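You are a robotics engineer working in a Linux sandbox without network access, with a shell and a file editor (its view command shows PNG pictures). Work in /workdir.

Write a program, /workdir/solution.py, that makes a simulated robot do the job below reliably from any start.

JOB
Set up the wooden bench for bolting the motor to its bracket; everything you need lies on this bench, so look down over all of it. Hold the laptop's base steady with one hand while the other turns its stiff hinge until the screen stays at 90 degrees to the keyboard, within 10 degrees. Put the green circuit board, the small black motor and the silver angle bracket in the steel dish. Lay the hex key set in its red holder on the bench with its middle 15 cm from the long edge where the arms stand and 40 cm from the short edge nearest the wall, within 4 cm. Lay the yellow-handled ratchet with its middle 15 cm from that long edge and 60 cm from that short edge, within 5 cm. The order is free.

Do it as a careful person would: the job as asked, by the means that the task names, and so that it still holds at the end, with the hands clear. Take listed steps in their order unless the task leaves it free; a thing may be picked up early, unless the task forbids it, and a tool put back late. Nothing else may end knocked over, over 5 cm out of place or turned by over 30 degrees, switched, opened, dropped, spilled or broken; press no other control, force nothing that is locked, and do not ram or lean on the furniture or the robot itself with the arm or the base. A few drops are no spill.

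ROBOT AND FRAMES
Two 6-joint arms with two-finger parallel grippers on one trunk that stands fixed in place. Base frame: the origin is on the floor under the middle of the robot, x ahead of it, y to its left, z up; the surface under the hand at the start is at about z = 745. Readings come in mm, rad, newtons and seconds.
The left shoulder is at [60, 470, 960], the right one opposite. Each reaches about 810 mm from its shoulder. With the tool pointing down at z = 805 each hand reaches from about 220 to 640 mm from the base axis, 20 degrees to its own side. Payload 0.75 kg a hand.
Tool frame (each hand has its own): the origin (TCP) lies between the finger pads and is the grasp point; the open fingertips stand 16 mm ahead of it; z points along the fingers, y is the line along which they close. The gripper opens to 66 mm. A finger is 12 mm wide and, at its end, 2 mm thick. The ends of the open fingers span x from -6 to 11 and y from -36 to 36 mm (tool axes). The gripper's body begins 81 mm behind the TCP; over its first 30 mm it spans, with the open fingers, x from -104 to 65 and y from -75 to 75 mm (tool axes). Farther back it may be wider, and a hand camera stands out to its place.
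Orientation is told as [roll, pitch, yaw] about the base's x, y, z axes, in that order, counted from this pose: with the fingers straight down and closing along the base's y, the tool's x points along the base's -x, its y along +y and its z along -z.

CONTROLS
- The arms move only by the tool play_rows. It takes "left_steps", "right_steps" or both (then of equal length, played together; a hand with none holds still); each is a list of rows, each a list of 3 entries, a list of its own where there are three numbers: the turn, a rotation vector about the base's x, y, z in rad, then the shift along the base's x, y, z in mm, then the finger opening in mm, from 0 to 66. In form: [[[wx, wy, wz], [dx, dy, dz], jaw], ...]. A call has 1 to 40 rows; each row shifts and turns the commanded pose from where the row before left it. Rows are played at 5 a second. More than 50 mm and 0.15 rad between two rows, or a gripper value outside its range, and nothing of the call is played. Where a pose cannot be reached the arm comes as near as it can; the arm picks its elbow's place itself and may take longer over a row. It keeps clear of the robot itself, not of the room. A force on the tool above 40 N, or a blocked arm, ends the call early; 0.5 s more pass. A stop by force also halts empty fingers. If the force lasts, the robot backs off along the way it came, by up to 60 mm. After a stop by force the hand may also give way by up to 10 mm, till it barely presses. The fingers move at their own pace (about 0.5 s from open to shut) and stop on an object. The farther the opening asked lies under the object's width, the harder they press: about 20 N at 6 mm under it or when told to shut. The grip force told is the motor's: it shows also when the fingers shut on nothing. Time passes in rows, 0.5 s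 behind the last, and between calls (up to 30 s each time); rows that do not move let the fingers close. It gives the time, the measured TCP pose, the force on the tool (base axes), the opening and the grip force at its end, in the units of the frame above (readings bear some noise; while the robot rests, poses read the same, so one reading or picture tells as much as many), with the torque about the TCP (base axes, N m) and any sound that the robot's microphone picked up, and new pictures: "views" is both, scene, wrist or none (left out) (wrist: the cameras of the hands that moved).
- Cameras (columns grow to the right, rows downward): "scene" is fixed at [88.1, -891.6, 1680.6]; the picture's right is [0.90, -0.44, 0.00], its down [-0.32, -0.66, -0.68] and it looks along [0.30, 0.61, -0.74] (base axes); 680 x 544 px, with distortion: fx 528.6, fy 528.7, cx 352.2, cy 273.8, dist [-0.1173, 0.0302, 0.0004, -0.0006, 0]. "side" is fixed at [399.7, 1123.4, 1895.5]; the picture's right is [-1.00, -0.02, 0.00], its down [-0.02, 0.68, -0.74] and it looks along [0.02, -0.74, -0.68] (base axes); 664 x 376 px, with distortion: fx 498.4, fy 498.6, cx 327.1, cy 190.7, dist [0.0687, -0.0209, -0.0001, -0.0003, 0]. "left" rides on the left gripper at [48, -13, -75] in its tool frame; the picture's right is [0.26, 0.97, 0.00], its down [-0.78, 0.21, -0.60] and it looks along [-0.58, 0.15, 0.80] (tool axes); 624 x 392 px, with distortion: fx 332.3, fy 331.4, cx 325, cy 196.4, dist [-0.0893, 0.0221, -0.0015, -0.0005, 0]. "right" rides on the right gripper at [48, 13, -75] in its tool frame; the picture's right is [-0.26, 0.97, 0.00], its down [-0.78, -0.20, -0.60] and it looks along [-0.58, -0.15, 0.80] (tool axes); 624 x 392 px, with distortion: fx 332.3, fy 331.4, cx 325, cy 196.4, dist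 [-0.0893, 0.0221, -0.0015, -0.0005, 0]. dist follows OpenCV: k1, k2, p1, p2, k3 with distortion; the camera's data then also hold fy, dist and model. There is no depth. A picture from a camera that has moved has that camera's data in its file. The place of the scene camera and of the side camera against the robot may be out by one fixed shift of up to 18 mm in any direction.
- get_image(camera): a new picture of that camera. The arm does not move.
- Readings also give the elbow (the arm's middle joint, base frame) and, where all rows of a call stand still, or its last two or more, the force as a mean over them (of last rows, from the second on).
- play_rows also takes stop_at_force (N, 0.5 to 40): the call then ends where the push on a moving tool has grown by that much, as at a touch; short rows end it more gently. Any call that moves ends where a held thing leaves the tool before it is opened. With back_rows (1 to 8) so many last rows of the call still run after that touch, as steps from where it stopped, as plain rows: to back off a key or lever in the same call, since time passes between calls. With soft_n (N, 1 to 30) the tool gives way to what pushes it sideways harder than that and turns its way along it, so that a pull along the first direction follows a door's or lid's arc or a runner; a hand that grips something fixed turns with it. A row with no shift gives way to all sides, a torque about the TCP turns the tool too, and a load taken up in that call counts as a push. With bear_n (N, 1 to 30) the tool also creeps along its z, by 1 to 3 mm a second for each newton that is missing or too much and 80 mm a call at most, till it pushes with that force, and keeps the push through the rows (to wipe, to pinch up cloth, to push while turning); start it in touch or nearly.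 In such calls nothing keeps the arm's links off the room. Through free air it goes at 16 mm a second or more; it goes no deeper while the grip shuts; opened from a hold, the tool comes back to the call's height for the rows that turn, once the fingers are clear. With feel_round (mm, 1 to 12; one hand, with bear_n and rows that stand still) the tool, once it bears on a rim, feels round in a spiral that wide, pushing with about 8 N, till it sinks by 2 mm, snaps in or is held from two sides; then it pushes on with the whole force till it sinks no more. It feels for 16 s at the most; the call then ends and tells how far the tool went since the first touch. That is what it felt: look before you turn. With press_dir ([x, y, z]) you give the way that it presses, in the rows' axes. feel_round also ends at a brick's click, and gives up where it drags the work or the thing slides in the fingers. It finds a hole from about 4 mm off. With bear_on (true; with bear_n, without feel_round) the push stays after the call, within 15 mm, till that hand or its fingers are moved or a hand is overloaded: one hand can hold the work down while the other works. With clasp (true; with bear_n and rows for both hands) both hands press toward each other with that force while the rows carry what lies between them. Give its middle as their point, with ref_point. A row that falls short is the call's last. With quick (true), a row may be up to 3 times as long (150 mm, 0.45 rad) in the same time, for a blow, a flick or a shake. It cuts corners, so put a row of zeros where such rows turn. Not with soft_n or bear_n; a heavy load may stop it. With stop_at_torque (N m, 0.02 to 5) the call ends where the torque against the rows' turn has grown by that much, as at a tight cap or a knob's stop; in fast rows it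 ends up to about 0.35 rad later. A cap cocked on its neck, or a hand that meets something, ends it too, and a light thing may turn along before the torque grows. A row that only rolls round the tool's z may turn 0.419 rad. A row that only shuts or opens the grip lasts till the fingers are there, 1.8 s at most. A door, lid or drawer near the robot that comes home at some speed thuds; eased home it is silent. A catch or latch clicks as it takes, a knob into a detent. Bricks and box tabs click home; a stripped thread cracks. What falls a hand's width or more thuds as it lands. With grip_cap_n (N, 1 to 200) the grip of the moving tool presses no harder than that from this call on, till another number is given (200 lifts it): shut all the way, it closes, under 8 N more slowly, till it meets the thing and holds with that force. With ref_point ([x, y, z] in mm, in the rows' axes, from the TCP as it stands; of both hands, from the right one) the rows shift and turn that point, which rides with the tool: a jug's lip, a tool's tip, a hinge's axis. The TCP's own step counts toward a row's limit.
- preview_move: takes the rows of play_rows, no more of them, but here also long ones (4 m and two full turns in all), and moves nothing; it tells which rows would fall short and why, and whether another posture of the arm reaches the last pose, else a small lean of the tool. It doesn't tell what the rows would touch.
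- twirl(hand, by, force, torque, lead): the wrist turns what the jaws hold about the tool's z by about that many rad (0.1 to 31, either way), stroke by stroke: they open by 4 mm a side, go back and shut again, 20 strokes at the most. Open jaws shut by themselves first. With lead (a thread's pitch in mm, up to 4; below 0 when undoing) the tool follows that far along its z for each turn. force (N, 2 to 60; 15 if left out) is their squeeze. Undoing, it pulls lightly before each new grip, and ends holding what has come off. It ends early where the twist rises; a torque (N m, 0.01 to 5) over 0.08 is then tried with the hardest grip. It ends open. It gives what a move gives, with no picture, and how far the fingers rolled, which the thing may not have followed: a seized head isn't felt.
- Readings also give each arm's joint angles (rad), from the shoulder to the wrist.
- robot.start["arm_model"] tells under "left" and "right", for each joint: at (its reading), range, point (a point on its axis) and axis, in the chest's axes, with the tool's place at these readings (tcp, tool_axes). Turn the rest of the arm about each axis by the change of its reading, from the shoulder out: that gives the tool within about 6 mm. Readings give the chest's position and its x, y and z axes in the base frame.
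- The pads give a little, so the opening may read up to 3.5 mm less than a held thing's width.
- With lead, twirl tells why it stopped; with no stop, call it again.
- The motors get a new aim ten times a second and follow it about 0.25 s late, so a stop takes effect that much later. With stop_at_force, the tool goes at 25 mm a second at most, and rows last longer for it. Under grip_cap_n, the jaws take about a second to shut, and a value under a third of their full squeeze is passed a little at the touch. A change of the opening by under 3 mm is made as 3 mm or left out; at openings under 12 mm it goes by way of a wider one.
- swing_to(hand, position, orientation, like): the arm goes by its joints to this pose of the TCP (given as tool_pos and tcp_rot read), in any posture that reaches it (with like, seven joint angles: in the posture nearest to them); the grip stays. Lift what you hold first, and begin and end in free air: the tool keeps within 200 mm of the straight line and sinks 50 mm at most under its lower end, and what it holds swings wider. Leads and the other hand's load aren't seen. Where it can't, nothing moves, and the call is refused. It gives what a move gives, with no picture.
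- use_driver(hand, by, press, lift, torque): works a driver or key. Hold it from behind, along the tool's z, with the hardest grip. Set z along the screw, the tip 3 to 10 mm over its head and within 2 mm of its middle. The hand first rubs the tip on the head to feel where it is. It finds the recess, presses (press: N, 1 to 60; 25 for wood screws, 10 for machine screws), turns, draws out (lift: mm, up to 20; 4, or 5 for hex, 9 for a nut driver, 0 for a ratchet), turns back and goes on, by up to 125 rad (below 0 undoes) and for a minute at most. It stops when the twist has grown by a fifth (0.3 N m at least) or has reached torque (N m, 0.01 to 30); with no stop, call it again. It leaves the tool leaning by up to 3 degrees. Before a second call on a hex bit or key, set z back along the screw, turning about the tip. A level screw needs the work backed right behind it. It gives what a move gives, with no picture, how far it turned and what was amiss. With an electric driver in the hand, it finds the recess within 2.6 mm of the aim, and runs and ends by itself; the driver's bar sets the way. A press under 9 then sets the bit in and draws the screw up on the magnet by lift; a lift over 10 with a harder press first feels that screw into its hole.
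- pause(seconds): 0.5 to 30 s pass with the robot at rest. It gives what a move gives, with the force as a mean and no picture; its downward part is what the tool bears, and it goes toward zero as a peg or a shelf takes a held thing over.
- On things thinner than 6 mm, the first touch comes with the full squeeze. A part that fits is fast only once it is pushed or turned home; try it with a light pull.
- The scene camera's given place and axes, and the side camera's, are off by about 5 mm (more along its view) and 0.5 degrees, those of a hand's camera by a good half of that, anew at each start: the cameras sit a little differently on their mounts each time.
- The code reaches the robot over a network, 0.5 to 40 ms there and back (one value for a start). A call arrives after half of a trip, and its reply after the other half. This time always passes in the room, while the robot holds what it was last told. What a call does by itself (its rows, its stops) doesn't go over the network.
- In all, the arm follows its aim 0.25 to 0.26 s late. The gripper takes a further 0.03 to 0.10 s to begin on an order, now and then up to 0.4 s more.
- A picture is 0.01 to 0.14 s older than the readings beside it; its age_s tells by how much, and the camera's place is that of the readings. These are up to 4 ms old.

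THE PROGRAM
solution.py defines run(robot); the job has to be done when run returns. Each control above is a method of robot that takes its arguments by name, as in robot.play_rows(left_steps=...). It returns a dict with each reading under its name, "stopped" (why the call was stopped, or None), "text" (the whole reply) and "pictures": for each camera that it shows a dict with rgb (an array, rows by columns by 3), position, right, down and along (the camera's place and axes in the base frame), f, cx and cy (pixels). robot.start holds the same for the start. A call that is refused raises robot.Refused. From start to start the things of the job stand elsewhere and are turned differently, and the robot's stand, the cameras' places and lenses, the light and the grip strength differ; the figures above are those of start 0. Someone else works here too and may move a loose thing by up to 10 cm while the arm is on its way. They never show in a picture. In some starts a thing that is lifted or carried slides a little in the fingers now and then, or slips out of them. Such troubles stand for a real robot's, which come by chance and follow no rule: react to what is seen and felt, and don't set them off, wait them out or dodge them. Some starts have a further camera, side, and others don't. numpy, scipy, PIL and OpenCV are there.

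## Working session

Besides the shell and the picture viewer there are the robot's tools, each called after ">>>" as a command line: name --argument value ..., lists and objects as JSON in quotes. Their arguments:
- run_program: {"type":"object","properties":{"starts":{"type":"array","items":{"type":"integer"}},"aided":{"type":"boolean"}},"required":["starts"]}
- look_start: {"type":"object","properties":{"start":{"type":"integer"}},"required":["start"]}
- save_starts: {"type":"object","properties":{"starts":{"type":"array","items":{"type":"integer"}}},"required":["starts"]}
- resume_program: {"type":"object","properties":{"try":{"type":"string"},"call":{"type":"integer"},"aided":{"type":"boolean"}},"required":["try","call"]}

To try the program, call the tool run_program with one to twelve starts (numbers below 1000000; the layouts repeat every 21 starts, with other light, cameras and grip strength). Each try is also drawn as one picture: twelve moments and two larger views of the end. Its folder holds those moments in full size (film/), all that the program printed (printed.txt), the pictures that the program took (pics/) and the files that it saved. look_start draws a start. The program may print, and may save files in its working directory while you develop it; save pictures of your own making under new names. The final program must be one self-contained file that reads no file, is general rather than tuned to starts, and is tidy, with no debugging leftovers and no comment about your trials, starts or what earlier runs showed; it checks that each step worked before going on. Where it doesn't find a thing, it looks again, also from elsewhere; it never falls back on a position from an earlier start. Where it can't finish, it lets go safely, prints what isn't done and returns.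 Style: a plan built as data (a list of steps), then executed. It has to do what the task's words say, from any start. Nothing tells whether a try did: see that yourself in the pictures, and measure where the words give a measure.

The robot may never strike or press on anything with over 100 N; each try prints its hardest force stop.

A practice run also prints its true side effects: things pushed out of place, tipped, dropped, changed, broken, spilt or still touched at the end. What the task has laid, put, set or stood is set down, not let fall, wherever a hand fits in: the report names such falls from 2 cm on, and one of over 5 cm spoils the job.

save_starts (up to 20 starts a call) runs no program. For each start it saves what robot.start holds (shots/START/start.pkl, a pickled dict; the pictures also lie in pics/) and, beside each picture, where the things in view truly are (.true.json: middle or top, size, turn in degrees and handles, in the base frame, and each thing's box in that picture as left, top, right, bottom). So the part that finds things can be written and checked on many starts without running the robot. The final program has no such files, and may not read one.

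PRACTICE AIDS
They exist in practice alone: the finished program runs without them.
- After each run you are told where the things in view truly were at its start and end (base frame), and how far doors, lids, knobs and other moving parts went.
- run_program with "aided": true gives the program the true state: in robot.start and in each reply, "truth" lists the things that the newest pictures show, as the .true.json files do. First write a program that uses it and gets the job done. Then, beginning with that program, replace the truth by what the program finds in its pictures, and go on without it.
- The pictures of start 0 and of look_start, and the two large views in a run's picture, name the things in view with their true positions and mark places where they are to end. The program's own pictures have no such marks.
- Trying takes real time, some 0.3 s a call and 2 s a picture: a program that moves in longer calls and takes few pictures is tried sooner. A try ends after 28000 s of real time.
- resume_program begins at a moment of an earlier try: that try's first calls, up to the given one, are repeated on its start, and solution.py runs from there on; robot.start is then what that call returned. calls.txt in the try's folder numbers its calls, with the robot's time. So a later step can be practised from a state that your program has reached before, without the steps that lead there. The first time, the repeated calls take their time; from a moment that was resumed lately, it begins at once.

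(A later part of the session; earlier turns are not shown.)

>>> run_program --starts '[351,352,354,355,356,357,358,359,360,361,362,437]'

```text
start 351: the program ran to its end; ended at 499 s after 187 calls; force stops 0; side effects: none; picture: runs/038_start351/film.png
truly, at the start (base frame, mm): laptop middle [687.0, -221.0, 754.0], turned -91.0 degrees; laptop lid middle [490.0, -217.0, 857.0], turned to 130.3 degrees (shut 0.0, open 135.0); driver board middle [490.0, -123.0, 754.0], turned -77.0 degrees; steel parts dish middle [592.0, 113.0, 767.0], turned -5.0 degrees; stepper motor middle [343.0, -184.0, 774.0], turned -77.0 degrees; angle bracket middle [375.0, -18.0, 760.0], turned 22.0 degrees; hex key set middle [228.0, 27.0, 759.0], turned -75.0 degrees; packing bench top [525.0, -175.0, 745.0], turned -90.0 degrees; ratchet middle [406.0, -514.0, 761.0], turned 38.0 degrees
truly, at the end (base frame, mm): laptop middle [687.0, -221.0, 754.0], turned -91.0 degrees; laptop lid middle [563.0, -219.0, 886.0], turned to 91.4 degrees (shut 0.0, open 135.0); driver board middle [597.0, 120.0, 758.0], turned -86.0 degrees; steel parts dish middle [585.0, 118.0, 767.0], turned -3.0 degrees; stepper motor middle [555.0, 114.0, 779.0], turned 97.0 degrees; angle bracket middle [593.0, 121.0, 782.0], turned -84.0 degrees; hex key set middle [356.0, -46.0, 759.0], turned -112.0 degrees; packing bench top [525.0, -175.0, 745.0], turned -90.0 degrees; ratchet middle [349.0, -255.0, 761.0], turned -135.0 degrees
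truly, parts that move: laptop lid turns from 0 (shut) to 135 (open) degrees: 130.3 at the start, 91.4 to 130.5 on the way, 91.4 at the end; laptop power button slides from 0 (shut) to 2 (open) mm: -0 at the start, -0 to -0 on the way, -0 at the end
put the circuit board in the dish: the circuit board is not where it was

start 352: the program ran to its end; ended at 441 s after 157 calls; force stops 0; side effects: none; picture: runs/038_start352/film.png
truly, at the start (base frame, mm): laptop middle [634.0, -66.0, 754.0], turned -8.0 degrees; laptop lid middle [608.0, -261.0, 857.0], turned to 130.3 degrees (shut 0.0, open 135.0); driver board middle [356.0, 105.0, 754.0], turned -30.0 degrees; steel parts dish middle [441.0, 320.0, 767.0], turned 70.0 degrees; stepper motor middle [286.0, -231.0, 774.0], turned 9.0 degrees; angle bracket middle [252.0, 11.0, 760.0], turned -9.0 degrees; hex key set middle [252.0, 293.0, 759.0], turned -114.0 degrees; packing bench top [475.0, -25.0, 745.0], turned -90.0 degrees; ratchet middle [438.0, -414.0, 761.0], turned 122.0 degrees; laptop power button middle [472.0, -145.0, 764.0], slid to -0.0 (shut 0.0, open 2.0)
truly, at the end (base frame, mm): laptop middle [634.0, -66.0, 754.0], turned -8.0 degrees; laptop lid middle [618.0, -189.0, 886.0], turned to 91.7 degrees (shut 0.0, open 135.0); driver board middle [446.0, 326.0, 758.0], turned 3.0 degrees; steel parts dish middle [445.0, 316.0, 767.0], turned 73.0 degrees; stepper motor middle [448.0, 288.0, 779.0], turned -176.0 degrees; angle bracket middle [436.0, 337.0, 782.0], turned -91.0 degrees; hex key set middle [297.0, 93.0, 759.0], turned -105.0 degrees; packing bench top [475.0, -25.0, 745.0], turned -90.0 degrees; ratchet middle [299.0, -97.0, 761.0], turned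 59.0 degrees
truly, parts that move: laptop lid turns from 0 (shut) to 135 (open) degrees: 130.3 at the start, 91.6 to 130.6 on the way, 91.7 at the end; laptop power button slides from 0 (shut) to 2 (open) mm: -0 at the start, -0 to -0 on the way, -0 at the end

start 354: the program ran to its end; ended at 423 s after 144 calls; force stops 0; side effects: none; picture: runs/038_start354/film.png
truly, at the start (base frame, mm): laptop middle [646.0, -160.0, 754.0], turned -82.0 degrees; laptop lid middle [451.0, -187.0, 857.0], turned to 130.3 degrees (shut 0.0, open 135.0); driver board middle [368.0, -15.0, 754.0], turned 27.0 degrees; steel parts dish middle [443.0, 271.0, 767.0], turned -123.0 degrees; stepper motor middle [313.0, -101.0, 774.0], turned 20.0 degrees; angle bracket middle [382.0, -103.0, 760.0], turned -53.0 degrees; hex key set middle [289.0, 177.0, 759.0], turned -91.0 degrees; ratchet middle [320.0, -318.0, 761.0], turned 5.0 degrees
truly, at the end (base frame, mm): laptop middle [646.0, -160.0, 754.0], turned -82.0 degrees; laptop lid middle [531.0, -176.0, 886.0], turned to 87.9 degrees (shut 0.0, open 135.0); driver board middle [433.0, 278.0, 758.0], turned -135.0 degrees; steel parts dish middle [440.0, 271.0, 767.0], turned -123.0 degrees; stepper motor middle [463.0, 251.0, 779.0], turned 46.0 degrees; angle bracket middle [435.0, 283.0, 782.0], turned 45.0 degrees; hex key set middle [301.0, -11.0, 759.0], turned -90.0 degrees; packing bench top [475.0, -125.0, 745.0], turned -90.0 degrees; ratchet middle [301.0, -206.0, 761.0], turned -60.0 degrees
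truly, parts that move: laptop lid turns from 0 (shut) to 135 (open) degrees: 130.3 at the start, 87.9 to 130.5 on the way, 87.9 at the end; laptop power button slides from 0 (shut) to 2 (open) mm: -0 at the start, -0 to -0 on the way, -0 at the end
put the angle bracket in the dish: the angle bracket lies otherwise than planned

start 355: the program ran to its end; ended at 459 s after 163 calls; force stops 0; side effects: none; picture: runs/038_start355/film.png
truly, at the start (base frame, mm): laptop middle [630.0, -130.0, 754.0], turned -90.0 degrees; laptop lid middle [433.0, -130.0, 857.0], turned to 130.3 degrees (shut 0.0, open 135.0); driver board middle [255.0, -15.0, 754.0], turned -142.0 degrees; steel parts dish middle [436.0, 175.0, 767.0], turned 72.0 degrees; stepper motor middle [288.0, -230.0, 774.0], turned -69.0 degrees; angle bracket middle [455.0, 2.0, 760.0], turned 9.0 degrees; hex key set middle [247.0, 189.0, 759.0], turned 111.0 degrees; packing bench top [525.0, -125.0, 745.0], turned -90.0 degrees; ratchet middle [340.0, -420.0, 761.0], turned -98.0 degrees
truly, at the end (base frame, mm): laptop middle [630.0, -130.0, 754.0], turned -90.0 degrees; laptop lid middle [507.0, -130.0, 886.0], turned to 91.1 degrees (shut 0.0, open 135.0); driver board middle [450.0, 171.0, 758.0], turned -91.0 degrees; steel parts dish middle [440.0, 171.0, 767.0], turned 72.0 degrees; stepper motor middle [412.0, 174.0, 779.0], turned -4.0 degrees; angle bracket middle [452.0, 169.0, 782.0], turned -92.0 degrees; hex key set middle [345.0, -2.0, 759.0], turned -57.0 degrees; packing bench top [525.0, -125.0, 745.0], turned -90.0 degrees; ratchet middle [356.0, -200.0, 761.0], turned -46.0 degrees
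truly, parts that move: laptop lid turns from 0 (shut) to 135 (open) degrees: 130.3 at the start, 91.1 to 130.5 on the way, 91.1 at the end; laptop power button slides from 0 (shut) to 2 (open) mm: -0 at the start, -0 to -0 on the way, -0 at the end
put the angle bracket in the dish: the angle bracket lies otherwise than planned

start 356: the program ran to its end; ended at 474 s after 178 calls; force stops 1, the hardest at 40 N; side effects: none; picture: runs/038_start356/film.png
truly, at the start (base frame, mm): laptop middle [668.0, -114.0, 754.0], turned -72.0 degrees; laptop lid middle [481.0, -174.0, 857.0], turned to 130.3 degrees (shut 0.0, open 135.0); driver board middle [345.0, 40.0, 754.0], turned -51.0 degrees; steel parts dish middle [455.0, 218.0, 767.0], turned 115.0 degrees; stepper motor middle [223.0, -161.0, 774.0], turned -87.0 degrees; angle bracket middle [309.0, -174.0, 760.0], turned 141.0 degrees; hex key set middle [294.0, 307.0, 759.0], turned -5.0 degrees; packing bench top [475.0, -125.0, 745.0], turned -90.0 degrees; ratchet middle [390.0, -429.0, 761.0], turned 33.0 degrees
truly, at the end (base frame, mm): laptop middle [668.0, -114.0, 754.0], turned -72.0 degrees; laptop lid middle [553.0, -151.0, 887.0], turned to 89.7 degrees (shut 0.0, open 135.0); driver board middle [458.0, 207.0, 759.0], turned -2.0 degrees; steel parts dish middle [458.0, 218.0, 767.0], turned 113.0 degrees; stepper motor middle [465.0, 245.0, 780.0], turned -89.0 degrees; angle bracket middle [461.0, 198.0, 784.0], turned 90.0 degrees; hex key set middle [304.0, -13.0, 759.0], turned -90.0 degrees; packing bench top [475.0, -125.0, 745.0], turned -90.0 degrees; ratchet middle [299.0, -204.0, 761.0], turned -60.0 degrees
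truly, parts that move: laptop lid turns from 0 (shut) to 135 (open) degrees: 130.3 at the start, 89.7 to 130.5 on the way, 89.7 at the end; laptop power button slides from 0 (shut) to 2 (open) mm: -0 at the start, -0 to -0 on the way, -0 at the end

start 357: the program ran to its end; ended at 491 s after 178 calls; force stops 0; side effects: none; picture: runs/038_start357/film.png
truly, at the start (base frame, mm): laptop middle [671.0, -146.0, 754.0], turned -78.0 degrees; laptop lid middle [479.0, -188.0, 857.0], turned to 130.3 degrees (shut 0.0, open 135.0); driver board middle [365.0, 43.0, 754.0], turned -126.0 degrees; steel parts dish middle [535.0, 221.0, 767.0], turned -14.0 degrees; stepper motor middle [417.0, -145.0, 774.0], turned 14.0 degrees; angle bracket middle [470.0, -75.0, 760.0], turned 93.0 degrees; hex key set middle [251.0, 92.0, 759.0], turned -9.0 degrees; packing bench top [525.0, -75.0, 745.0], turned -90.0 degrees; ratchet middle [410.0, -452.0, 761.0], turned 154.0 degrees
truly, at the end (base frame, mm): laptop middle [671.0, -146.0, 754.0], turned -78.0 degrees; laptop lid middle [549.0, -173.0, 886.0], turned to 92.2 degrees (shut 0.0, open 135.0); driver board middle [533.0, 213.0, 758.0], turned 150.0 degrees; steel parts dish middle [535.0, 221.0, 767.0], turned -14.0 degrees; stepper motor middle [553.0, 244.0, 779.0], turned 60.0 degrees; angle bracket middle [539.0, 207.0, 782.0], turned 150.0 degrees; hex key set middle [351.0, 45.0, 759.0], turned 89.0 degrees; packing bench top [525.0, -75.0, 745.0], turned -90.0 degrees; ratchet middle [350.0, -152.0, 761.0], turned 150.0 degrees
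truly, parts that move: laptop lid turns from 0 (shut) to 135 (open) degrees: 130.3 at the start, 92.2 to 130.5 on the way, 92.2 at the end; laptop power button slides from 0 (shut) to 2 (open) mm: -0 at the start, -0 to -0 on the way, -0 at the end

start 358: the program ran to its end; ended at 488 s after 181 calls; force stops 0; side effects: none; picture: runs/038_start358/film.png
truly, at the start (base frame, mm): laptop middle [671.0, -120.0, 754.0], turned -124.0 degrees; laptop lid middle [508.0, -10.0, 857.0], turned to 130.3 degrees (shut 0.0, open 135.0); driver board middle [367.0, 38.0, 754.0], turned -120.0 degrees; steel parts dish middle [566.0, 217.0, 767.0], turned -175.0 degrees; stepper motor middle [276.0, -322.0, 774.0], turned -157.0 degrees; angle bracket middle [263.0, -99.0, 760.0], turned -153.0 degrees; hex key set middle [362.0, 302.0, 759.0], turned 55.0 degrees; packing bench top [525.0, -125.0, 745.0], turned -90.0 degrees; ratchet middle [356.0, -417.0, 761.0], turned 74.0 degrees
truly, at the end (base frame, mm): laptop middle [671.0, -120.0, 754.0], turned -124.0 degrees; laptop lid middle [574.0, -54.0, 887.0], turned to 88.4 degrees (shut 0.0, open 135.0); driver board middle [562.0, 218.0, 758.0], turned 61.0 degrees; steel parts dish middle [567.0, 216.0, 767.0], turned -173.0 degrees; stepper motor middle [593.0, 200.0, 779.0], turned -121.0 degrees; angle bracket middle [558.0, 214.0, 782.0], turned 59.0 degrees; hex key set middle [356.0, -8.0, 759.0], turned -120.0 degrees; packing bench top [525.0, -125.0, 745.0], turned -90.0 degrees; ratchet middle [354.0, -196.0, 761.0], turned 135.0 degrees
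truly, parts that move: laptop lid turns from 0 (shut) to 135 (open) degrees: 130.3 at the start, 88.4 to 130.5 on the way, 88.4 at the end
put the motor in the dish: the motor lies otherwise than planned
lay the hex key set at its place: the hex key set lies otherwise than planned

start 359: the program ran to its end; ended at 496 s after 195 calls; force stops 0; side effects: none; picture: runs/038_start359/film.png
truly, at the start (base frame, mm): laptop middle [715.0, -204.0, 754.0], turned -94.0 degrees; laptop lid middle [519.0, -191.0, 857.0], turned to 130.3 degrees (shut 0.0, open 135.0); driver board middle [357.0, -182.0, 754.0], turned 80.0 degrees; steel parts dish middle [553.0, 153.0, 767.0], turned 111.0 degrees; stepper motor middle [450.0, -321.0, 774.0], turned 113.0 degrees; angle bracket middle [505.0, -254.0, 760.0], turned 92.0 degrees; hex key set middle [343.0, 40.0, 759.0], turned -52.0 degrees; ratchet middle [325.0, -471.0, 761.0], turned 165.0 degrees
truly, at the end (base frame, mm): laptop middle [715.0, -204.0, 754.0], turned -94.0 degrees; laptop lid middle [591.0, -196.0, 886.0], turned to 91.8 degrees (shut 0.0, open 135.0); driver board middle [545.0, 148.0, 758.0], turned 105.0 degrees; steel parts dish middle [553.0, 152.0, 767.0], turned 112.0 degrees; stepper motor middle [582.0, 153.0, 779.0], turned 105.0 degrees; angle bracket middle [543.0, 129.0, 782.0], turned 15.0 degrees; hex key set middle [403.0, -101.0, 759.0], turned -75.0 degrees; packing bench top [575.0, -225.0, 745.0], turned -90.0 degrees; ratchet middle [398.0, -302.0, 761.0], turned -150.0 degrees
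truly, parts that move: laptop lid turns from 0 (shut) to 135 (open) degrees: 130.3 at the start, 91.8 to 130.5 on the way, 91.8 at the end; laptop power button slides from 0 (shut) to 2 (open) mm: -0 at the start, -0 to -0 on the way, -0 at the end

start 360: the program ran to its end; ended at 446 s after 159 calls; force stops 0; side effects: none; picture: runs/038_start360/film.png
truly, at the start (base frame, mm): laptop middle [695.0, -172.0, 754.0], turned -8.0 degrees; laptop lid middle [667.0, -367.0, 857.0], turned to 130.3 degrees (shut 0.0, open 135.0); driver board middle [402.0, 41.0, 754.0], turned -158.0 degrees; steel parts dish middle [391.0, 235.0, 767.0], turned -157.0 degrees; stepper motor middle [459.0, -267.0, 774.0], turned 68.0 degrees; angle bracket middle [450.0, -91.0, 760.0], turned -25.0 degrees; hex key set middle [274.0, 43.0, 759.0], turned -154.0 degrees; packing bench top [525.0, -125.0, 745.0], turned -90.0 degrees; ratchet middle [475.0, -532.0, 761.0], turned -70.0 degrees
truly, at the end (base frame, mm): laptop middle [695.0, -172.0, 754.0], turned -8.0 degrees; laptop lid middle [678.0, -294.0, 886.0], turned to 91.2 degrees (shut 0.0, open 135.0); driver board middle [387.0, 227.0, 758.0], turned 106.0 degrees; steel parts dish middle [393.0, 232.0, 767.0], turned -157.0 degrees; stepper motor middle [422.0, 236.0, 779.0], turned 14.0 degrees; angle bracket middle [383.0, 218.0, 782.0], turned 14.0 degrees; hex key set middle [351.0, -8.0, 759.0], turned -61.0 degrees; packing bench top [525.0, -125.0, 745.0], turned -90.0 degrees; ratchet middle [350.0, -207.0, 761.0], turned -134.0 degrees
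truly, parts that move: laptop lid turns from 0 (shut) to 135 (open) degrees: 130.3 at the start, 91.2 to 130.6 on the way, 91.2 at the end; laptop power button slides from 0 (shut) to 2 (open) mm: -0 at the start, -0 to -0 on the way, -0 at the end

start 361: the program ran to its end; ended at 530 s after 195 calls; force stops 0; side effects: none; picture: runs/038_start361/film.png
truly, at the start (base frame, mm): laptop middle [669.0, -113.0, 754.0], turned -8.0 degrees; laptop lid middle [641.0, -308.0, 857.0], turned to 130.3 degrees (shut 0.0, open 135.0); driver board middle [370.0, 81.0, 754.0], turned -39.0 degrees; steel parts dish middle [548.0, 253.0, 767.0], turned 147.0 degrees; stepper motor middle [375.0, -264.0, 774.0], turned -124.0 degrees; angle bracket middle [390.0, -163.0, 760.0], turned 70.0 degrees; hex key set middle [230.0, 274.0, 759.0], turned -74.0 degrees; packing bench top [525.0, -75.0, 745.0], turned -90.0 degrees; ratchet middle [391.0, -413.0, 761.0], turned 38.0 degrees; laptop power button middle [506.0, -191.0, 764.0], slid to -0.0 (shut 0.0, open 2.0)
truly, at the end (base frame, mm): laptop middle [669.0, -113.0, 754.0], turned -8.0 degrees; laptop lid middle [652.0, -234.0, 886.0], turned to 90.7 degrees (shut 0.0, open 135.0); driver board middle [558.0, 265.0, 760.0], turned -31.0 degrees; steel parts dish middle [550.0, 253.0, 767.0], turned 147.0 degrees; stepper motor middle [539.0, 226.0, 779.0], turned -31.0 degrees; angle bracket middle [571.0, 270.0, 785.0], turned 59.0 degrees; hex key set middle [351.0, 46.0, 759.0], turned 49.0 degrees; packing bench top [525.0, -75.0, 745.0], turned -90.0 degrees; ratchet middle [350.0, -154.0, 761.0], turned -120.0 degrees
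truly, parts that move: laptop lid turns from 0 (shut) to 135 (open) degrees: 130.3 at the start, 90.7 to 130.6 on the way, 90.7 at the end; laptop power button slides from 0 (shut) to 2 (open) mm: -0 at the start, -0 to -0 on the way, -0 at the end
lay the ratchet at its place: what the right hand held has slipped

start 362: the program ran to its end; ended at 416 s after 140 calls; force stops 0; side effects: none; picture: runs/038_start362/film.png
truly, at the start (base frame, mm): laptop middle [665.0, 128.0, 754.0], turned -10.0 degrees; laptop lid middle [633.0, -66.0, 857.0], turned to 130.3 degrees (shut 0.0, open 135.0); driver board middle [384.0, 286.0, 754.0], turned -28.0 degrees; steel parts dish middle [513.0, 389.0, 767.0], turned -92.0 degrees; stepper motor middle [422.0, 36.0, 774.0], turned -77.0 degrees; angle bracket middle [381.0, -30.0, 760.0], turned 102.0 degrees; hex key set middle [260.0, 225.0, 759.0], turned 54.0 degrees; packing bench top [525.0, 25.0, 745.0], turned -90.0 degrees; ratchet middle [501.0, -353.0, 761.0], turned 103.0 degrees
truly, at the end (base frame, mm): laptop middle [665.0, 128.0, 754.0], turned -10.0 degrees; laptop lid middle [646.0, 13.0, 886.0], turned to 88.0 degrees (shut 0.0, open 135.0); driver board middle [514.0, 378.0, 759.0], turned 0.0 degrees; steel parts dish middle [513.0, 389.0, 767.0], turned -92.0 degrees; stepper motor middle [512.0, 418.0, 779.0], turned 0.0 degrees; angle bracket middle [520.0, 369.0, 784.0], turned 89.0 degrees; hex key set middle [354.0, 142.0, 759.0], turned 60.0 degrees; packing bench top [525.0, 25.0, 745.0], turned -90.0 degrees; ratchet middle [358.0, -56.0, 761.0], turned -45.0 degrees
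truly, parts that move: laptop lid turns from 0 (shut) to 135 (open) degrees: 130.3 at the start, 88 to 130.5 on the way, 88 at the end; laptop power button slides from 0 (shut) to 2 (open) mm: -0 at the start, -0 to -0 on the way, -0 at the end

start 437: the program ran to its end; ended at 821 s after 291 calls; force stops 2, the hardest at 40 N; side effects: none; picture: runs/038_start437/film.png
truly, at the start (base frame, mm): laptop middle [641.0, 296.0, 754.0], turned -130.0 degrees; laptop lid middle [489.0, 421.0, 857.0], turned to 130.3 degrees (shut 0.0, open 135.0); driver board middle [392.0, 201.0, 754.0], turned 29.0 degrees; steel parts dish middle [329.0, 390.0, 767.0], turned -120.0 degrees; stepper motor middle [435.0, -22.0, 774.0], turned -93.0 degrees; angle bracket middle [486.0, 110.0, 760.0], turned -6.0 degrees; hex key set middle [234.0, 104.0, 759.0], turned -174.0 degrees; packing bench top [566.0, 177.0, 745.0], turned -45.0 degrees; ratchet middle [629.0, -133.0, 761.0], turned -45.0 degrees
truly, at the end (base frame, mm): laptop middle [637.0, 289.0, 754.0], turned -129.0 degrees; laptop lid middle [544.0, 366.0, 887.0], turned to 89.9 degrees (shut 0.0, open 135.0); driver board middle [337.0, 371.0, 760.0], turned -166.0 degrees; steel parts dish middle [334.0, 383.0, 767.0], turned -119.0 degrees; stepper motor middle [328.0, 410.0, 779.0], turned 105.0 degrees; angle bracket middle [338.0, 362.0, 784.0], turned -76.0 degrees; hex key set middle [355.0, 140.0, 759.0], turned 149.0 degrees; packing bench top [566.0, 177.0, 745.0], turned -45.0 degrees; ratchet middle [504.0, 0.0, 761.0], turned 15.0 degrees
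truly, parts that move: laptop lid turns from 0 (shut) to 135 (open) degrees: 130.3 at the start, 89.9 to 135 on the way, 89.9 at the end
lay the hex key set at its place: what the left hand held has slipped
```

View /workdir/runs/038_start437/film.png

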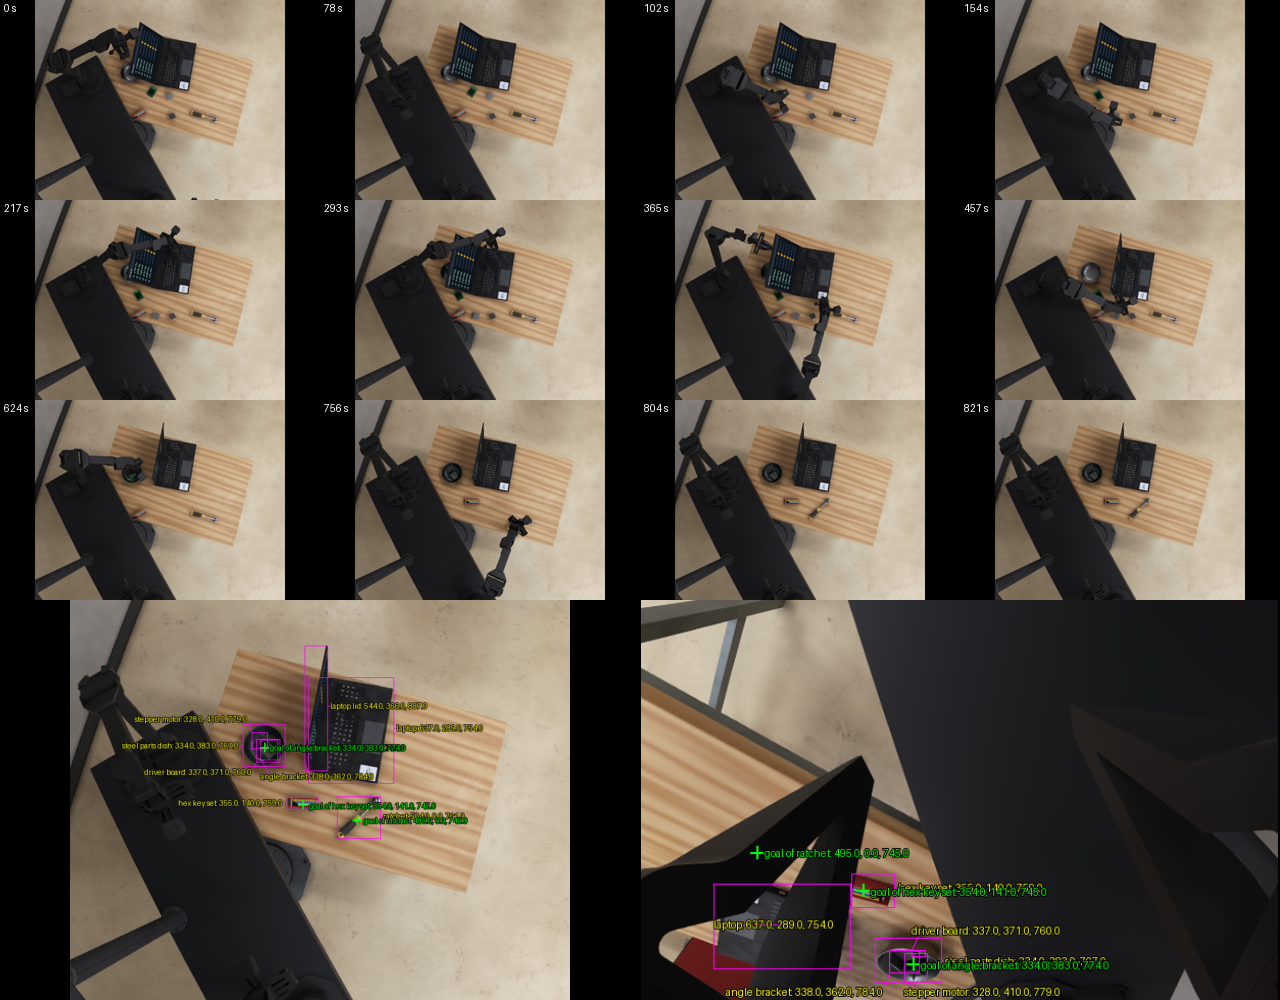

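View /workdir/runs/038_start361/film.png

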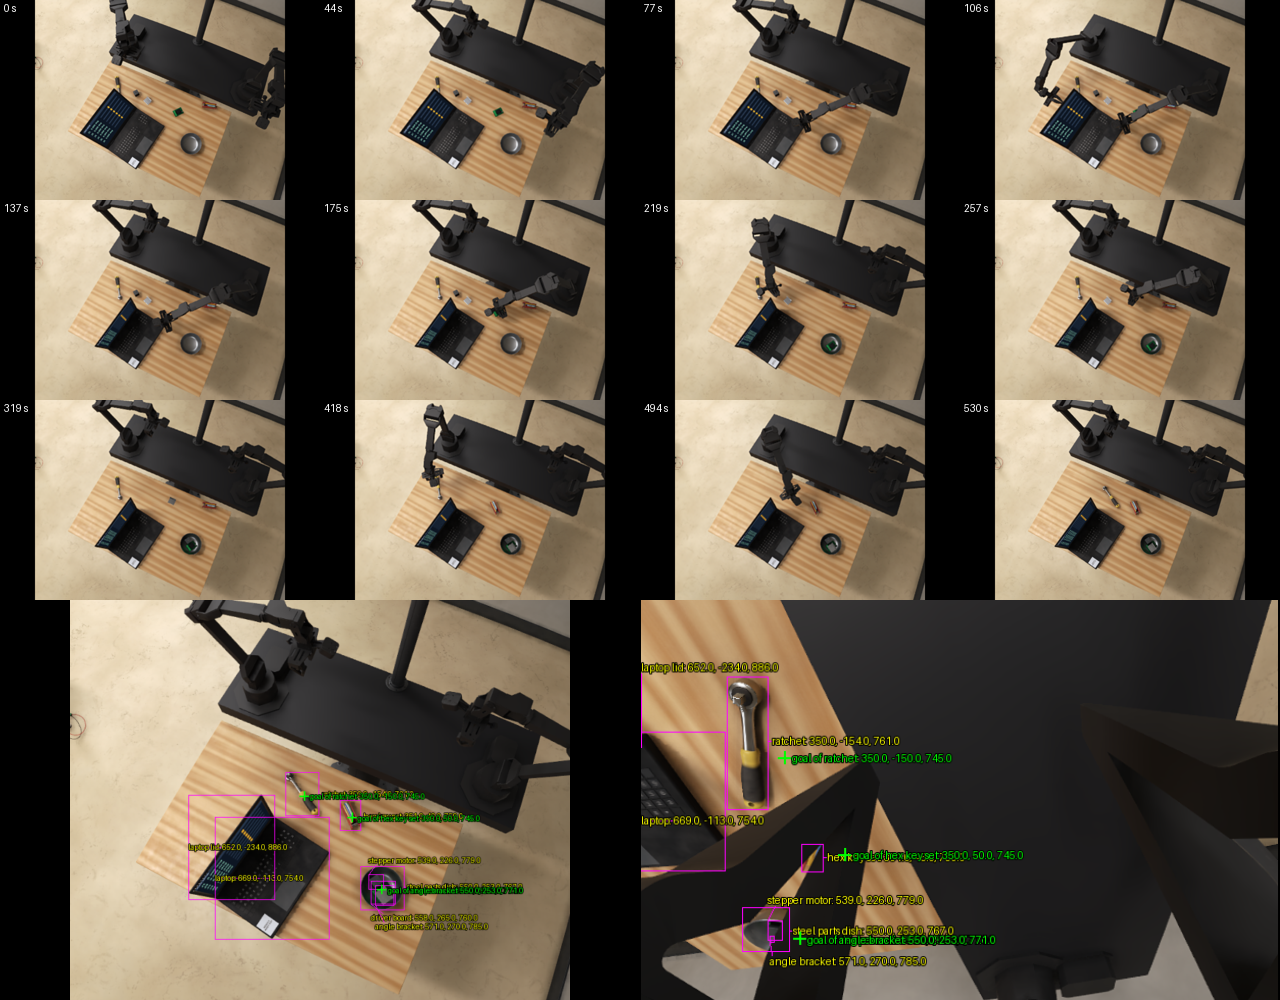

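```bash
cd /workdir; for s in 356 361 437; do echo == $s; cat runs/038_start$s/printed.txt; grep -n -i -E "stop|force|left the|thud|slip" runs/038_start$s/calls.txt | cut -c1-220 | head -30; done; head -5 runs/038_start356/calls.txt | cut -c1-250
```

```text
== 356
== 361
lay the ratchet at its place: what the right hand held has slipped
== 437
lay the hex key set at its place: what the left hand held has slipped
1 5.1 s play_rows
2 8.8 s play_rows
3 8.8 s get_image
4 8.9 s get_image
5 26.4 s get_image
```

```bash
cd /workdir; cmp solution.py dev/solution_037.py && echo identical; wc -l solution.py; grep -n -E "^(import|from) " solution.py; echo ---; grep -n -i -E "open\(|pickle|truth|imwrite|imread|\.save|debug|todo|trial|sleep|print\(" solution.py; echo ---; grep -n -i -E "#.*(start |run |try |tries|earlier)" solution.py; python -m pyflakes solution.py 2>&1 | head; echo ---; cat src/i_plan.py
```

```text
identical
1916 solution.py
6:from collections import namedtuple
7:from contextlib import contextmanager, suppress
8:from functools import cache, cached_property, partial
9:from itertools import permutations, product
10:from operator import itemgetter
12:import cv2
13:import numpy as np
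14:from scipy.linalg import block_diag
15:from scipy.sparse.csgraph import dijkstra
16:from scipy.spatial import ConvexHull
17:from scipy.spatial.transform import Rotation
---
1899:            print(f"{step.text}: {trouble}")
1916:        print(f"NOT DONE: {step.text}")
---
635:# The size of a cell, and the turns and lid angles that a first search tries.
python3.13: No module named pyflakes
---
# ------------------------------------------------------------------ the job

Step = namedtuple("Step", "text action check details")

PLAN = [
    Step("turn the laptop's screen to 90 degrees", turn_screen, screen_is_upright, {}),
    Step("leave the laptop where it stood", slide_laptop_back, laptop_is_home, {}),
    Step("put the circuit board in the dish", put_in_dish, is_in_dish, dict(shape=BOARD)),
    Step("put the motor in the dish", put_in_dish, is_in_dish, dict(shape=MOTOR)),
    Step("put the angle bracket in the dish", put_in_dish, is_in_dish, dict(shape=BRACKET)),
    Step("lay the hex key set at its place", lay, is_laid, dict(shape=HEX_KEYS, spot=(150, 400), within=40)),
    Step("lay the ratchet at its place", lay, is_laid, dict(shape=RATCHET, spot=(150, 600), within=50)),
]
PASSES, TRIES = 3, 12


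def carry_out(work, step):
    tries = TRIES
    while tries > 0 and not step.check(work, **step.details):
        tries -= 1
        try:
            step.action(work, **step.details)
        except Trouble as trouble:
            print(f"{step.text}: {trouble}")
            back_off(work)
            if isinstance(trouble, Stuck):
                tries -= 5


def run(robot):
    work = Workplace(robot)
    for _ in range(PASSES):
        for step in PLAN:
            carry_out(work, step)
        with suppress(Trouble):
            review(work)
        undone = [step for step in PLAN if not step.check(work, **step.details)]
        if not undone:
            return
    for step in undone:
        print(f"NOT DONE: {step.text}")
```

>>> run_program --starts '[363,364,365,366,367,368,369,370,371]'

```text
start 363: the program ran to its end; ended at 507 s after 176 calls; force stops 0; side effects: none; picture: runs/039_start363/film.png
truly, at the start (base frame, mm): laptop middle [606.0, -140.0, 754.0], turned -90.0 degrees; laptop lid middle [409.0, -141.0, 857.0], turned to 130.3 degrees (shut 0.0, open 135.0); driver board middle [288.0, 7.0, 754.0], turned 90.0 degrees; steel parts dish middle [481.0, 279.0, 767.0], turned 2.0 degrees; stepper motor middle [331.0, -82.0, 774.0], turned -132.0 degrees; angle bracket middle [358.0, 11.0, 760.0], turned 2.0 degrees; hex key set middle [265.0, 230.0, 759.0], turned 175.0 degrees; packing bench top [525.0, -75.0, 745.0], turned -90.0 degrees; ratchet middle [394.0, -325.0, 761.0], turned 65.0 degrees
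truly, at the end (base frame, mm): laptop middle [606.0, -140.0, 754.0], turned -90.0 degrees; laptop lid middle [478.0, -141.0, 886.0], turned to 93.4 degrees (shut 0.0, open 135.0); driver board middle [486.0, 265.0, 758.0], turned -164.0 degrees; steel parts dish middle [482.0, 276.0, 767.0], turned 3.0 degrees; stepper motor middle [477.0, 305.0, 779.0], turned 17.0 degrees; angle bracket middle [492.0, 243.0, 780.0], turned -75.0 degrees; hex key set middle [352.0, 49.0, 759.0], turned -91.0 degrees; packing bench top [525.0, -75.0, 745.0], turned -90.0 degrees; ratchet middle [353.0, -148.0, 761.0], turned -61.0 degrees
truly, parts that move: laptop lid turns from 0 (shut) to 135 (open) degrees: 130.3 at the start, 93.4 to 130.5 on the way, 93.4 at the end; laptop power button slides from 0 (shut) to 2 (open) mm: -0 at the start, -0 to -0 on the way, -0 at the end
put the motor in the dish: the motor lies otherwise than planned
put the motor in the dish: the motor lies otherwise than planned
put the angle bracket in the dish: the dish is not where it was

start 364: the program ran to its end; ended at 492 s after 179 calls; force stops 0; side effects: none; picture: runs/039_start364/film.png
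truly, at the start (base frame, mm): laptop middle [630.0, -130.0, 754.0], turned -90.0 degrees; laptop lid middle [433.0, -130.0, 857.0], turned to 130.3 degrees (shut 0.0, open 135.0); driver board middle [252.0, -52.0, 754.0], turned 36.0 degrees; steel parts dish middle [538.0, 217.0, 767.0], turned -126.0 degrees; stepper motor middle [364.0, -269.0, 774.0], turned 94.0 degrees; angle bracket middle [393.0, -179.0, 760.0], turned 128.0 degrees; hex key set middle [290.0, 147.0, 759.0], turned -101.0 degrees; packing bench top [525.0, -125.0, 745.0], turned -90.0 degrees; ratchet middle [435.0, -386.0, 761.0], turned 151.0 degrees
truly, at the end (base frame, mm): laptop middle [630.0, -130.0, 754.0], turned -90.0 degrees; laptop lid middle [502.0, -130.0, 886.0], turned to 93.6 degrees (shut 0.0, open 135.0); driver board middle [536.0, 208.0, 759.0], turned 147.0 degrees; steel parts dish middle [540.0, 218.0, 767.0], turned -129.0 degrees; stepper motor middle [556.0, 241.0, 779.0], turned -120.0 degrees; angle bracket middle [539.0, 202.0, 784.0], turned 152.0 degrees; hex key set middle [354.0, -3.0, 759.0], turned -60.0 degrees; packing bench top [525.0, -125.0, 745.0], turned -90.0 degrees; ratchet middle [357.0, -200.0, 761.0], turned -46.0 degrees
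truly, parts that move: laptop lid turns from 0 (shut) to 135 (open) degrees: 130.3 at the start, 93.6 to 130.5 on the way, 93.6 at the end; laptop power button slides from 0 (shut) to 2 (open) mm: -0 at the start, -0 to -0 on the way, -0 at the end
put the circuit board in the dish: the circuit board lies otherwise than planned

start 365: the program ran to its end; ended at 476 s after 183 calls; force stops 0; side effects: none; picture: runs/039_start365/film.png
truly, at the start (base frame, mm): laptop middle [702.0, -234.0, 754.0], turned -93.0 degrees; laptop lid middle [506.0, -223.0, 857.0], turned to 130.3 degrees (shut 0.0, open 135.0); driver board middle [418.0, -27.0, 754.0], turned 92.0 degrees; steel parts dish middle [430.0, 197.0, 767.0], turned -10.0 degrees; stepper motor middle [479.0, -345.0, 774.0], turned 59.0 degrees; angle bracket middle [354.0, -226.0, 760.0], turned 48.0 degrees; hex key set middle [289.0, 110.0, 759.0], turned 111.0 degrees; packing bench top [525.0, -175.0, 745.0], turned -90.0 degrees; ratchet middle [299.0, -422.0, 761.0], turned -56.0 degrees
truly, at the end (base frame, mm): laptop middle [702.0, -234.0, 754.0], turned -93.0 degrees; laptop lid middle [573.0, -227.0, 886.0], turned to 94.0 degrees (shut 0.0, open 135.0); driver board middle [418.0, 203.0, 758.0], turned 60.0 degrees; steel parts dish middle [427.0, 199.0, 767.0], turned -9.0 degrees; stepper motor middle [452.0, 182.0, 779.0], turned 149.0 degrees; angle bracket middle [415.0, 198.0, 782.0], turned 59.0 degrees; hex key set middle [357.0, -57.0, 759.0], turned -45.0 degrees; packing bench top [525.0, -175.0, 745.0], turned -90.0 degrees; ratchet middle [351.0, -256.0, 761.0], turned -44.0 degrees
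truly, parts that move: laptop lid turns from 0 (shut) to 135 (open) degrees: 130.3 at the start, 94 to 130.5 on the way, 94 at the end; laptop power button slides from 0 (shut) to 2 (open) mm: -0 at the start, -0 to -0 on the way, -0 at the end
put the motor in the dish: the motor lies otherwise than planned

start 366: the program ran to its end; ended at 396 s after 137 calls; force stops 0; side effects: none; picture: runs/039_start366/film.png
truly, at the start (base frame, mm): laptop middle [647.0, 103.0, 754.0], turned -8.0 degrees; laptop lid middle [621.0, -92.0, 857.0], turned to 130.3 degrees (shut 0.0, open 135.0); driver board middle [293.0, 289.0, 754.0], turned -25.0 degrees; steel parts dish middle [461.0, 428.0, 767.0], turned 164.0 degrees; stepper motor middle [270.0, -109.0, 774.0], turned -16.0 degrees; angle bracket middle [225.0, 86.0, 760.0], turned 166.0 degrees; hex key set middle [286.0, 430.0, 759.0], turned -97.0 degrees; packing bench top [475.0, 75.0, 745.0], turned -90.0 degrees; ratchet middle [488.0, -273.0, 761.0], turned 3.0 degrees
truly, at the end (base frame, mm): laptop middle [647.0, 103.0, 754.0], turned -8.0 degrees; laptop lid middle [631.0, -17.0, 886.0], turned to 90.3 degrees (shut 0.0, open 135.0); driver board middle [459.0, 442.0, 758.0], turned 0.0 degrees; steel parts dish middle [459.0, 433.0, 767.0], turned 161.0 degrees; stepper motor middle [461.0, 406.0, 779.0], turned -1.0 degrees; angle bracket middle [447.0, 449.0, 782.0], turned -91.0 degrees; hex key set middle [299.0, 199.0, 759.0], turned 76.0 degrees; packing bench top [475.0, 75.0, 745.0], turned -90.0 degrees; ratchet middle [303.0, 1.0, 761.0], turned 58.0 degrees
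truly, parts that move: laptop lid turns from 0 (shut) to 135 (open) degrees: 130.3 at the start, 90.3 to 130.6 on the way, 90.3 at the end; laptop power button slides from 0 (shut) to 2 (open) mm: -0 at the start, -0 to -0 on the way, -0 at the end

start 367: the program ran to its end; ended at 473 s after 175 calls; force stops 0; side effects: none; picture: runs/039_start367/film.png
truly, at the start (base frame, mm): laptop middle [606.0, -92.0, 754.0], turned -174.0 degrees; laptop lid middle [587.0, 104.0, 857.0], turned to 130.3 degrees (shut 0.0, open 135.0); driver board middle [223.0, -11.0, 754.0], turned -136.0 degrees; steel parts dish middle [461.0, 178.0, 767.0], turned -89.0 degrees; stepper motor middle [225.0, -223.0, 774.0], turned -35.0 degrees; angle bracket middle [360.0, -81.0, 760.0], turned -163.0 degrees; hex key set middle [254.0, 214.0, 759.0], turned -17.0 degrees; packing bench top [475.0, -125.0, 745.0], turned -90.0 degrees; ratchet middle [281.0, -356.0, 761.0], turned -36.0 degrees
truly, at the end (base frame, mm): laptop middle [606.0, -92.0, 754.0], turned -174.0 degrees; laptop lid middle [594.0, 28.0, 886.0], turned to 90.1 degrees (shut 0.0, open 135.0); driver board middle [472.0, 176.0, 760.0], turned -89.0 degrees; steel parts dish middle [460.0, 177.0, 767.0], turned -88.0 degrees; stepper motor middle [431.0, 175.0, 779.0], turned -1.0 degrees; angle bracket middle [483.0, 169.0, 785.0], turned 0.0 degrees; hex key set middle [301.0, 1.0, 759.0], turned 90.0 degrees; packing bench top [475.0, -125.0, 745.0], turned -90.0 degrees; ratchet middle [304.0, -196.0, 761.0], turned 60.0 degrees
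truly, parts that move: laptop lid turns from 0 (shut) to 135 (open) degrees: 130.3 at the start, 90.1 to 130.6 on the way, 90.1 at the end; laptop power button slides from 0 (shut) to 2 (open) mm: -0 at the start, -0 to -0 on the way, -0 at the end

start 368: the program ran to its end; ended at 498 s after 180 calls; force stops 0; side effects: none; picture: runs/039_start368/film.png
truly, at the start (base frame, mm): laptop middle [612.0, -245.0, 754.0], turned -87.0 degrees; laptop lid middle [415.0, -254.0, 857.0], turned to 130.3 degrees (shut 0.0, open 135.0); driver board middle [310.0, -30.0, 754.0], turned -83.0 degrees; steel parts dish middle [418.0, 280.0, 767.0], turned -170.0 degrees; stepper motor middle [385.0, -174.0, 774.0], turned -113.0 degrees; angle bracket middle [395.0, -84.0, 760.0], turned -139.0 degrees; hex key set middle [317.0, 124.0, 759.0], turned -109.0 degrees; packing bench top [475.0, -125.0, 745.0], turned -90.0 degrees; ratchet middle [306.0, -402.0, 761.0], turned -30.0 degrees
truly, at the end (base frame, mm): laptop middle [612.0, -245.0, 754.0], turned -87.0 degrees; laptop lid middle [493.0, -250.0, 887.0], turned to 89.0 degrees (shut 0.0, open 135.0); driver board middle [417.0, 288.0, 758.0], turned 2.0 degrees; steel parts dish middle [418.0, 279.0, 767.0], turned -168.0 degrees; stepper motor middle [415.0, 249.0, 779.0], turned 1.0 degrees; angle bracket middle [418.0, 299.0, 782.0], turned 90.0 degrees; hex key set middle [297.0, -3.0, 759.0], turned -89.0 degrees; packing bench top [475.0, -125.0, 745.0], turned -90.0 degrees; ratchet middle [306.0, -202.0, 761.0], turned 61.0 degrees
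truly, parts that move: laptop lid turns from 0 (shut) to 135 (open) degrees: 130.3 at the start, 89 to 130.6 on the way, 89 at the end; laptop power button slides from 0 (shut) to 2 (open) mm: -0 at the start, -0 to -0 on the way, -0 at the end

start 369: the program ran to its end; ended at 502 s after 183 calls; force stops 0; side effects: none; picture: runs/039_start369/film.png
truly, at the start (base frame, mm): laptop middle [668.0, -111.0, 754.0], turned -4.0 degrees; laptop lid middle [654.0, -307.0, 857.0], turned to 130.3 degrees (shut 0.0, open 135.0); driver board middle [297.0, 40.0, 754.0], turned -2.0 degrees; steel parts dish middle [484.0, 144.0, 767.0], turned -123.0 degrees; stepper motor middle [214.0, -81.0, 774.0], turned -6.0 degrees; angle bracket middle [399.0, -101.0, 760.0], turned -116.0 degrees; hex key set middle [313.0, 181.0, 759.0], turned 111.0 degrees; packing bench top [475.0, -25.0, 745.0], turned -90.0 degrees; ratchet middle [257.0, -375.0, 761.0], turned -109.0 degrees; laptop power button middle [511.0, -200.0, 764.0], slid to -0.0 (shut 0.0, open 2.0)
truly, at the end (base frame, mm): laptop middle [668.0, -111.0, 754.0], turned -4.0 degrees; laptop lid middle [660.0, -230.0, 887.0], turned to 88.9 degrees (shut 0.0, open 135.0); driver board middle [482.0, 132.0, 758.0], turned -47.0 degrees; steel parts dish middle [484.0, 137.0, 767.0], turned -116.0 degrees; stepper motor middle [507.0, 155.0, 781.0], turned 134.0 degrees; angle bracket middle [472.0, 134.0, 794.0], turned -136.0 degrees; hex key set middle [307.0, 89.0, 759.0], turned 90.0 degrees; packing bench top [475.0, -25.0, 745.0], turned -90.0 degrees; ratchet middle [305.0, -99.0, 761.0], turned 120.0 degrees
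truly, parts that move: laptop lid turns from 0 (shut) to 135 (open) degrees: 130.3 at the start, 88.9 to 130.6 on the way, 88.9 at the end; laptop power button slides from 0 (shut) to 2 (open) mm: -0 at the start, -0 to -0 on the way, -0 at the end
put the motor in the dish: what the right hand held has slipped

start 370: the program ran to its end; ended at 482 s after 178 calls; force stops 1, the hardest at 40 N; side effects: none; picture: runs/039_start370/film.png
truly, at the start (base frame, mm): laptop middle [670.0, -123.0, 754.0], turned -180.0 degrees; laptop lid middle [669.0, 74.0, 857.0], turned to 130.3 degrees (shut 0.0, open 135.0); driver board middle [380.0, -45.0, 754.0], turned -33.0 degrees; steel parts dish middle [497.0, 333.0, 767.0], turned 29.0 degrees; stepper motor middle [425.0, -254.0, 774.0], turned -109.0 degrees; angle bracket middle [371.0, -160.0, 760.0], turned 53.0 degrees; hex key set middle [296.0, 308.0, 759.0], turned -52.0 degrees; packing bench top [525.0, -75.0, 745.0], turned -90.0 degrees; ratchet middle [406.0, -389.0, 761.0], turned 172.0 degrees
truly, at the end (base frame, mm): laptop middle [670.0, -123.0, 754.0], turned -180.0 degrees; laptop lid middle [670.0, -3.0, 887.0], turned to 89.7 degrees (shut 0.0, open 135.0); driver board middle [490.0, 334.0, 758.0], turned 89.0 degrees; steel parts dish middle [500.0, 333.0, 767.0], turned 29.0 degrees; stepper motor middle [529.0, 330.0, 779.0], turned -179.0 degrees; angle bracket middle [483.0, 337.0, 782.0], turned 180.0 degrees; hex key set middle [355.0, 45.0, 759.0], turned -120.0 degrees; packing bench top [525.0, -75.0, 745.0], turned -90.0 degrees; ratchet middle [353.0, -155.0, 761.0], turned -120.0 degrees
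truly, parts that move: laptop lid turns from 0 (shut) to 135 (open) degrees: 130.3 at the start, 89.7 to 130.6 on the way, 89.7 at the end; laptop power button slides from 0 (shut) to 2 (open) mm: -0 at the start, -0 to -0 on the way, -0 at the end

start 371: the program ran to its end; ended at 456 s after 158 calls; force stops 0; side effects: none; picture: runs/039_start371/film.png
truly, at the start (base frame, mm): laptop middle [647.0, -150.0, 754.0], turned 164.0 degrees; laptop lid middle [700.0, 39.0, 857.0], turned to 130.3 degrees (shut 0.0, open 135.0); driver board middle [374.0, -22.0, 754.0], turned -23.0 degrees; steel parts dish middle [466.0, 281.0, 767.0], turned 49.0 degrees; stepper motor middle [362.0, -281.0, 774.0], turned 150.0 degrees; angle bracket middle [277.0, -66.0, 760.0], turned -110.0 degrees; hex key set middle [241.0, 354.0, 759.0], turned 70.0 degrees; packing bench top [475.0, -75.0, 745.0], turned -90.0 degrees; ratchet middle [348.0, -497.0, 761.0], turned 82.0 degrees
truly, at the end (base frame, mm): laptop middle [647.0, -150.0, 754.0], turned 164.0 degrees; laptop lid middle [681.0, -31.0, 886.0], turned to 91.5 degrees (shut 0.0, open 135.0); driver board middle [470.0, 283.0, 758.0], turned -136.0 degrees; steel parts dish middle [474.0, 276.0, 767.0], turned 48.0 degrees; stepper motor middle [497.0, 259.0, 779.0], turned -46.0 degrees; angle bracket middle [471.0, 285.0, 782.0], turned 44.0 degrees; hex key set middle [302.0, 39.0, 759.0], turned 86.0 degrees; packing bench top [475.0, -75.0, 745.0], turned -90.0 degrees; ratchet middle [301.0, -149.0, 761.0], turned 120.0 degrees
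truly, parts that move: laptop lid turns from 0 (shut) to 135 (open) degrees: 130.3 at the start, 91.5 to 130.6 on the way, 91.5 at the end; laptop power button slides from 0 (shut) to 2 (open) mm: -0 at the start, -0 to -0 on the way, -0 at the end
put the motor in the dish: the motor lies otherwise than planned
```

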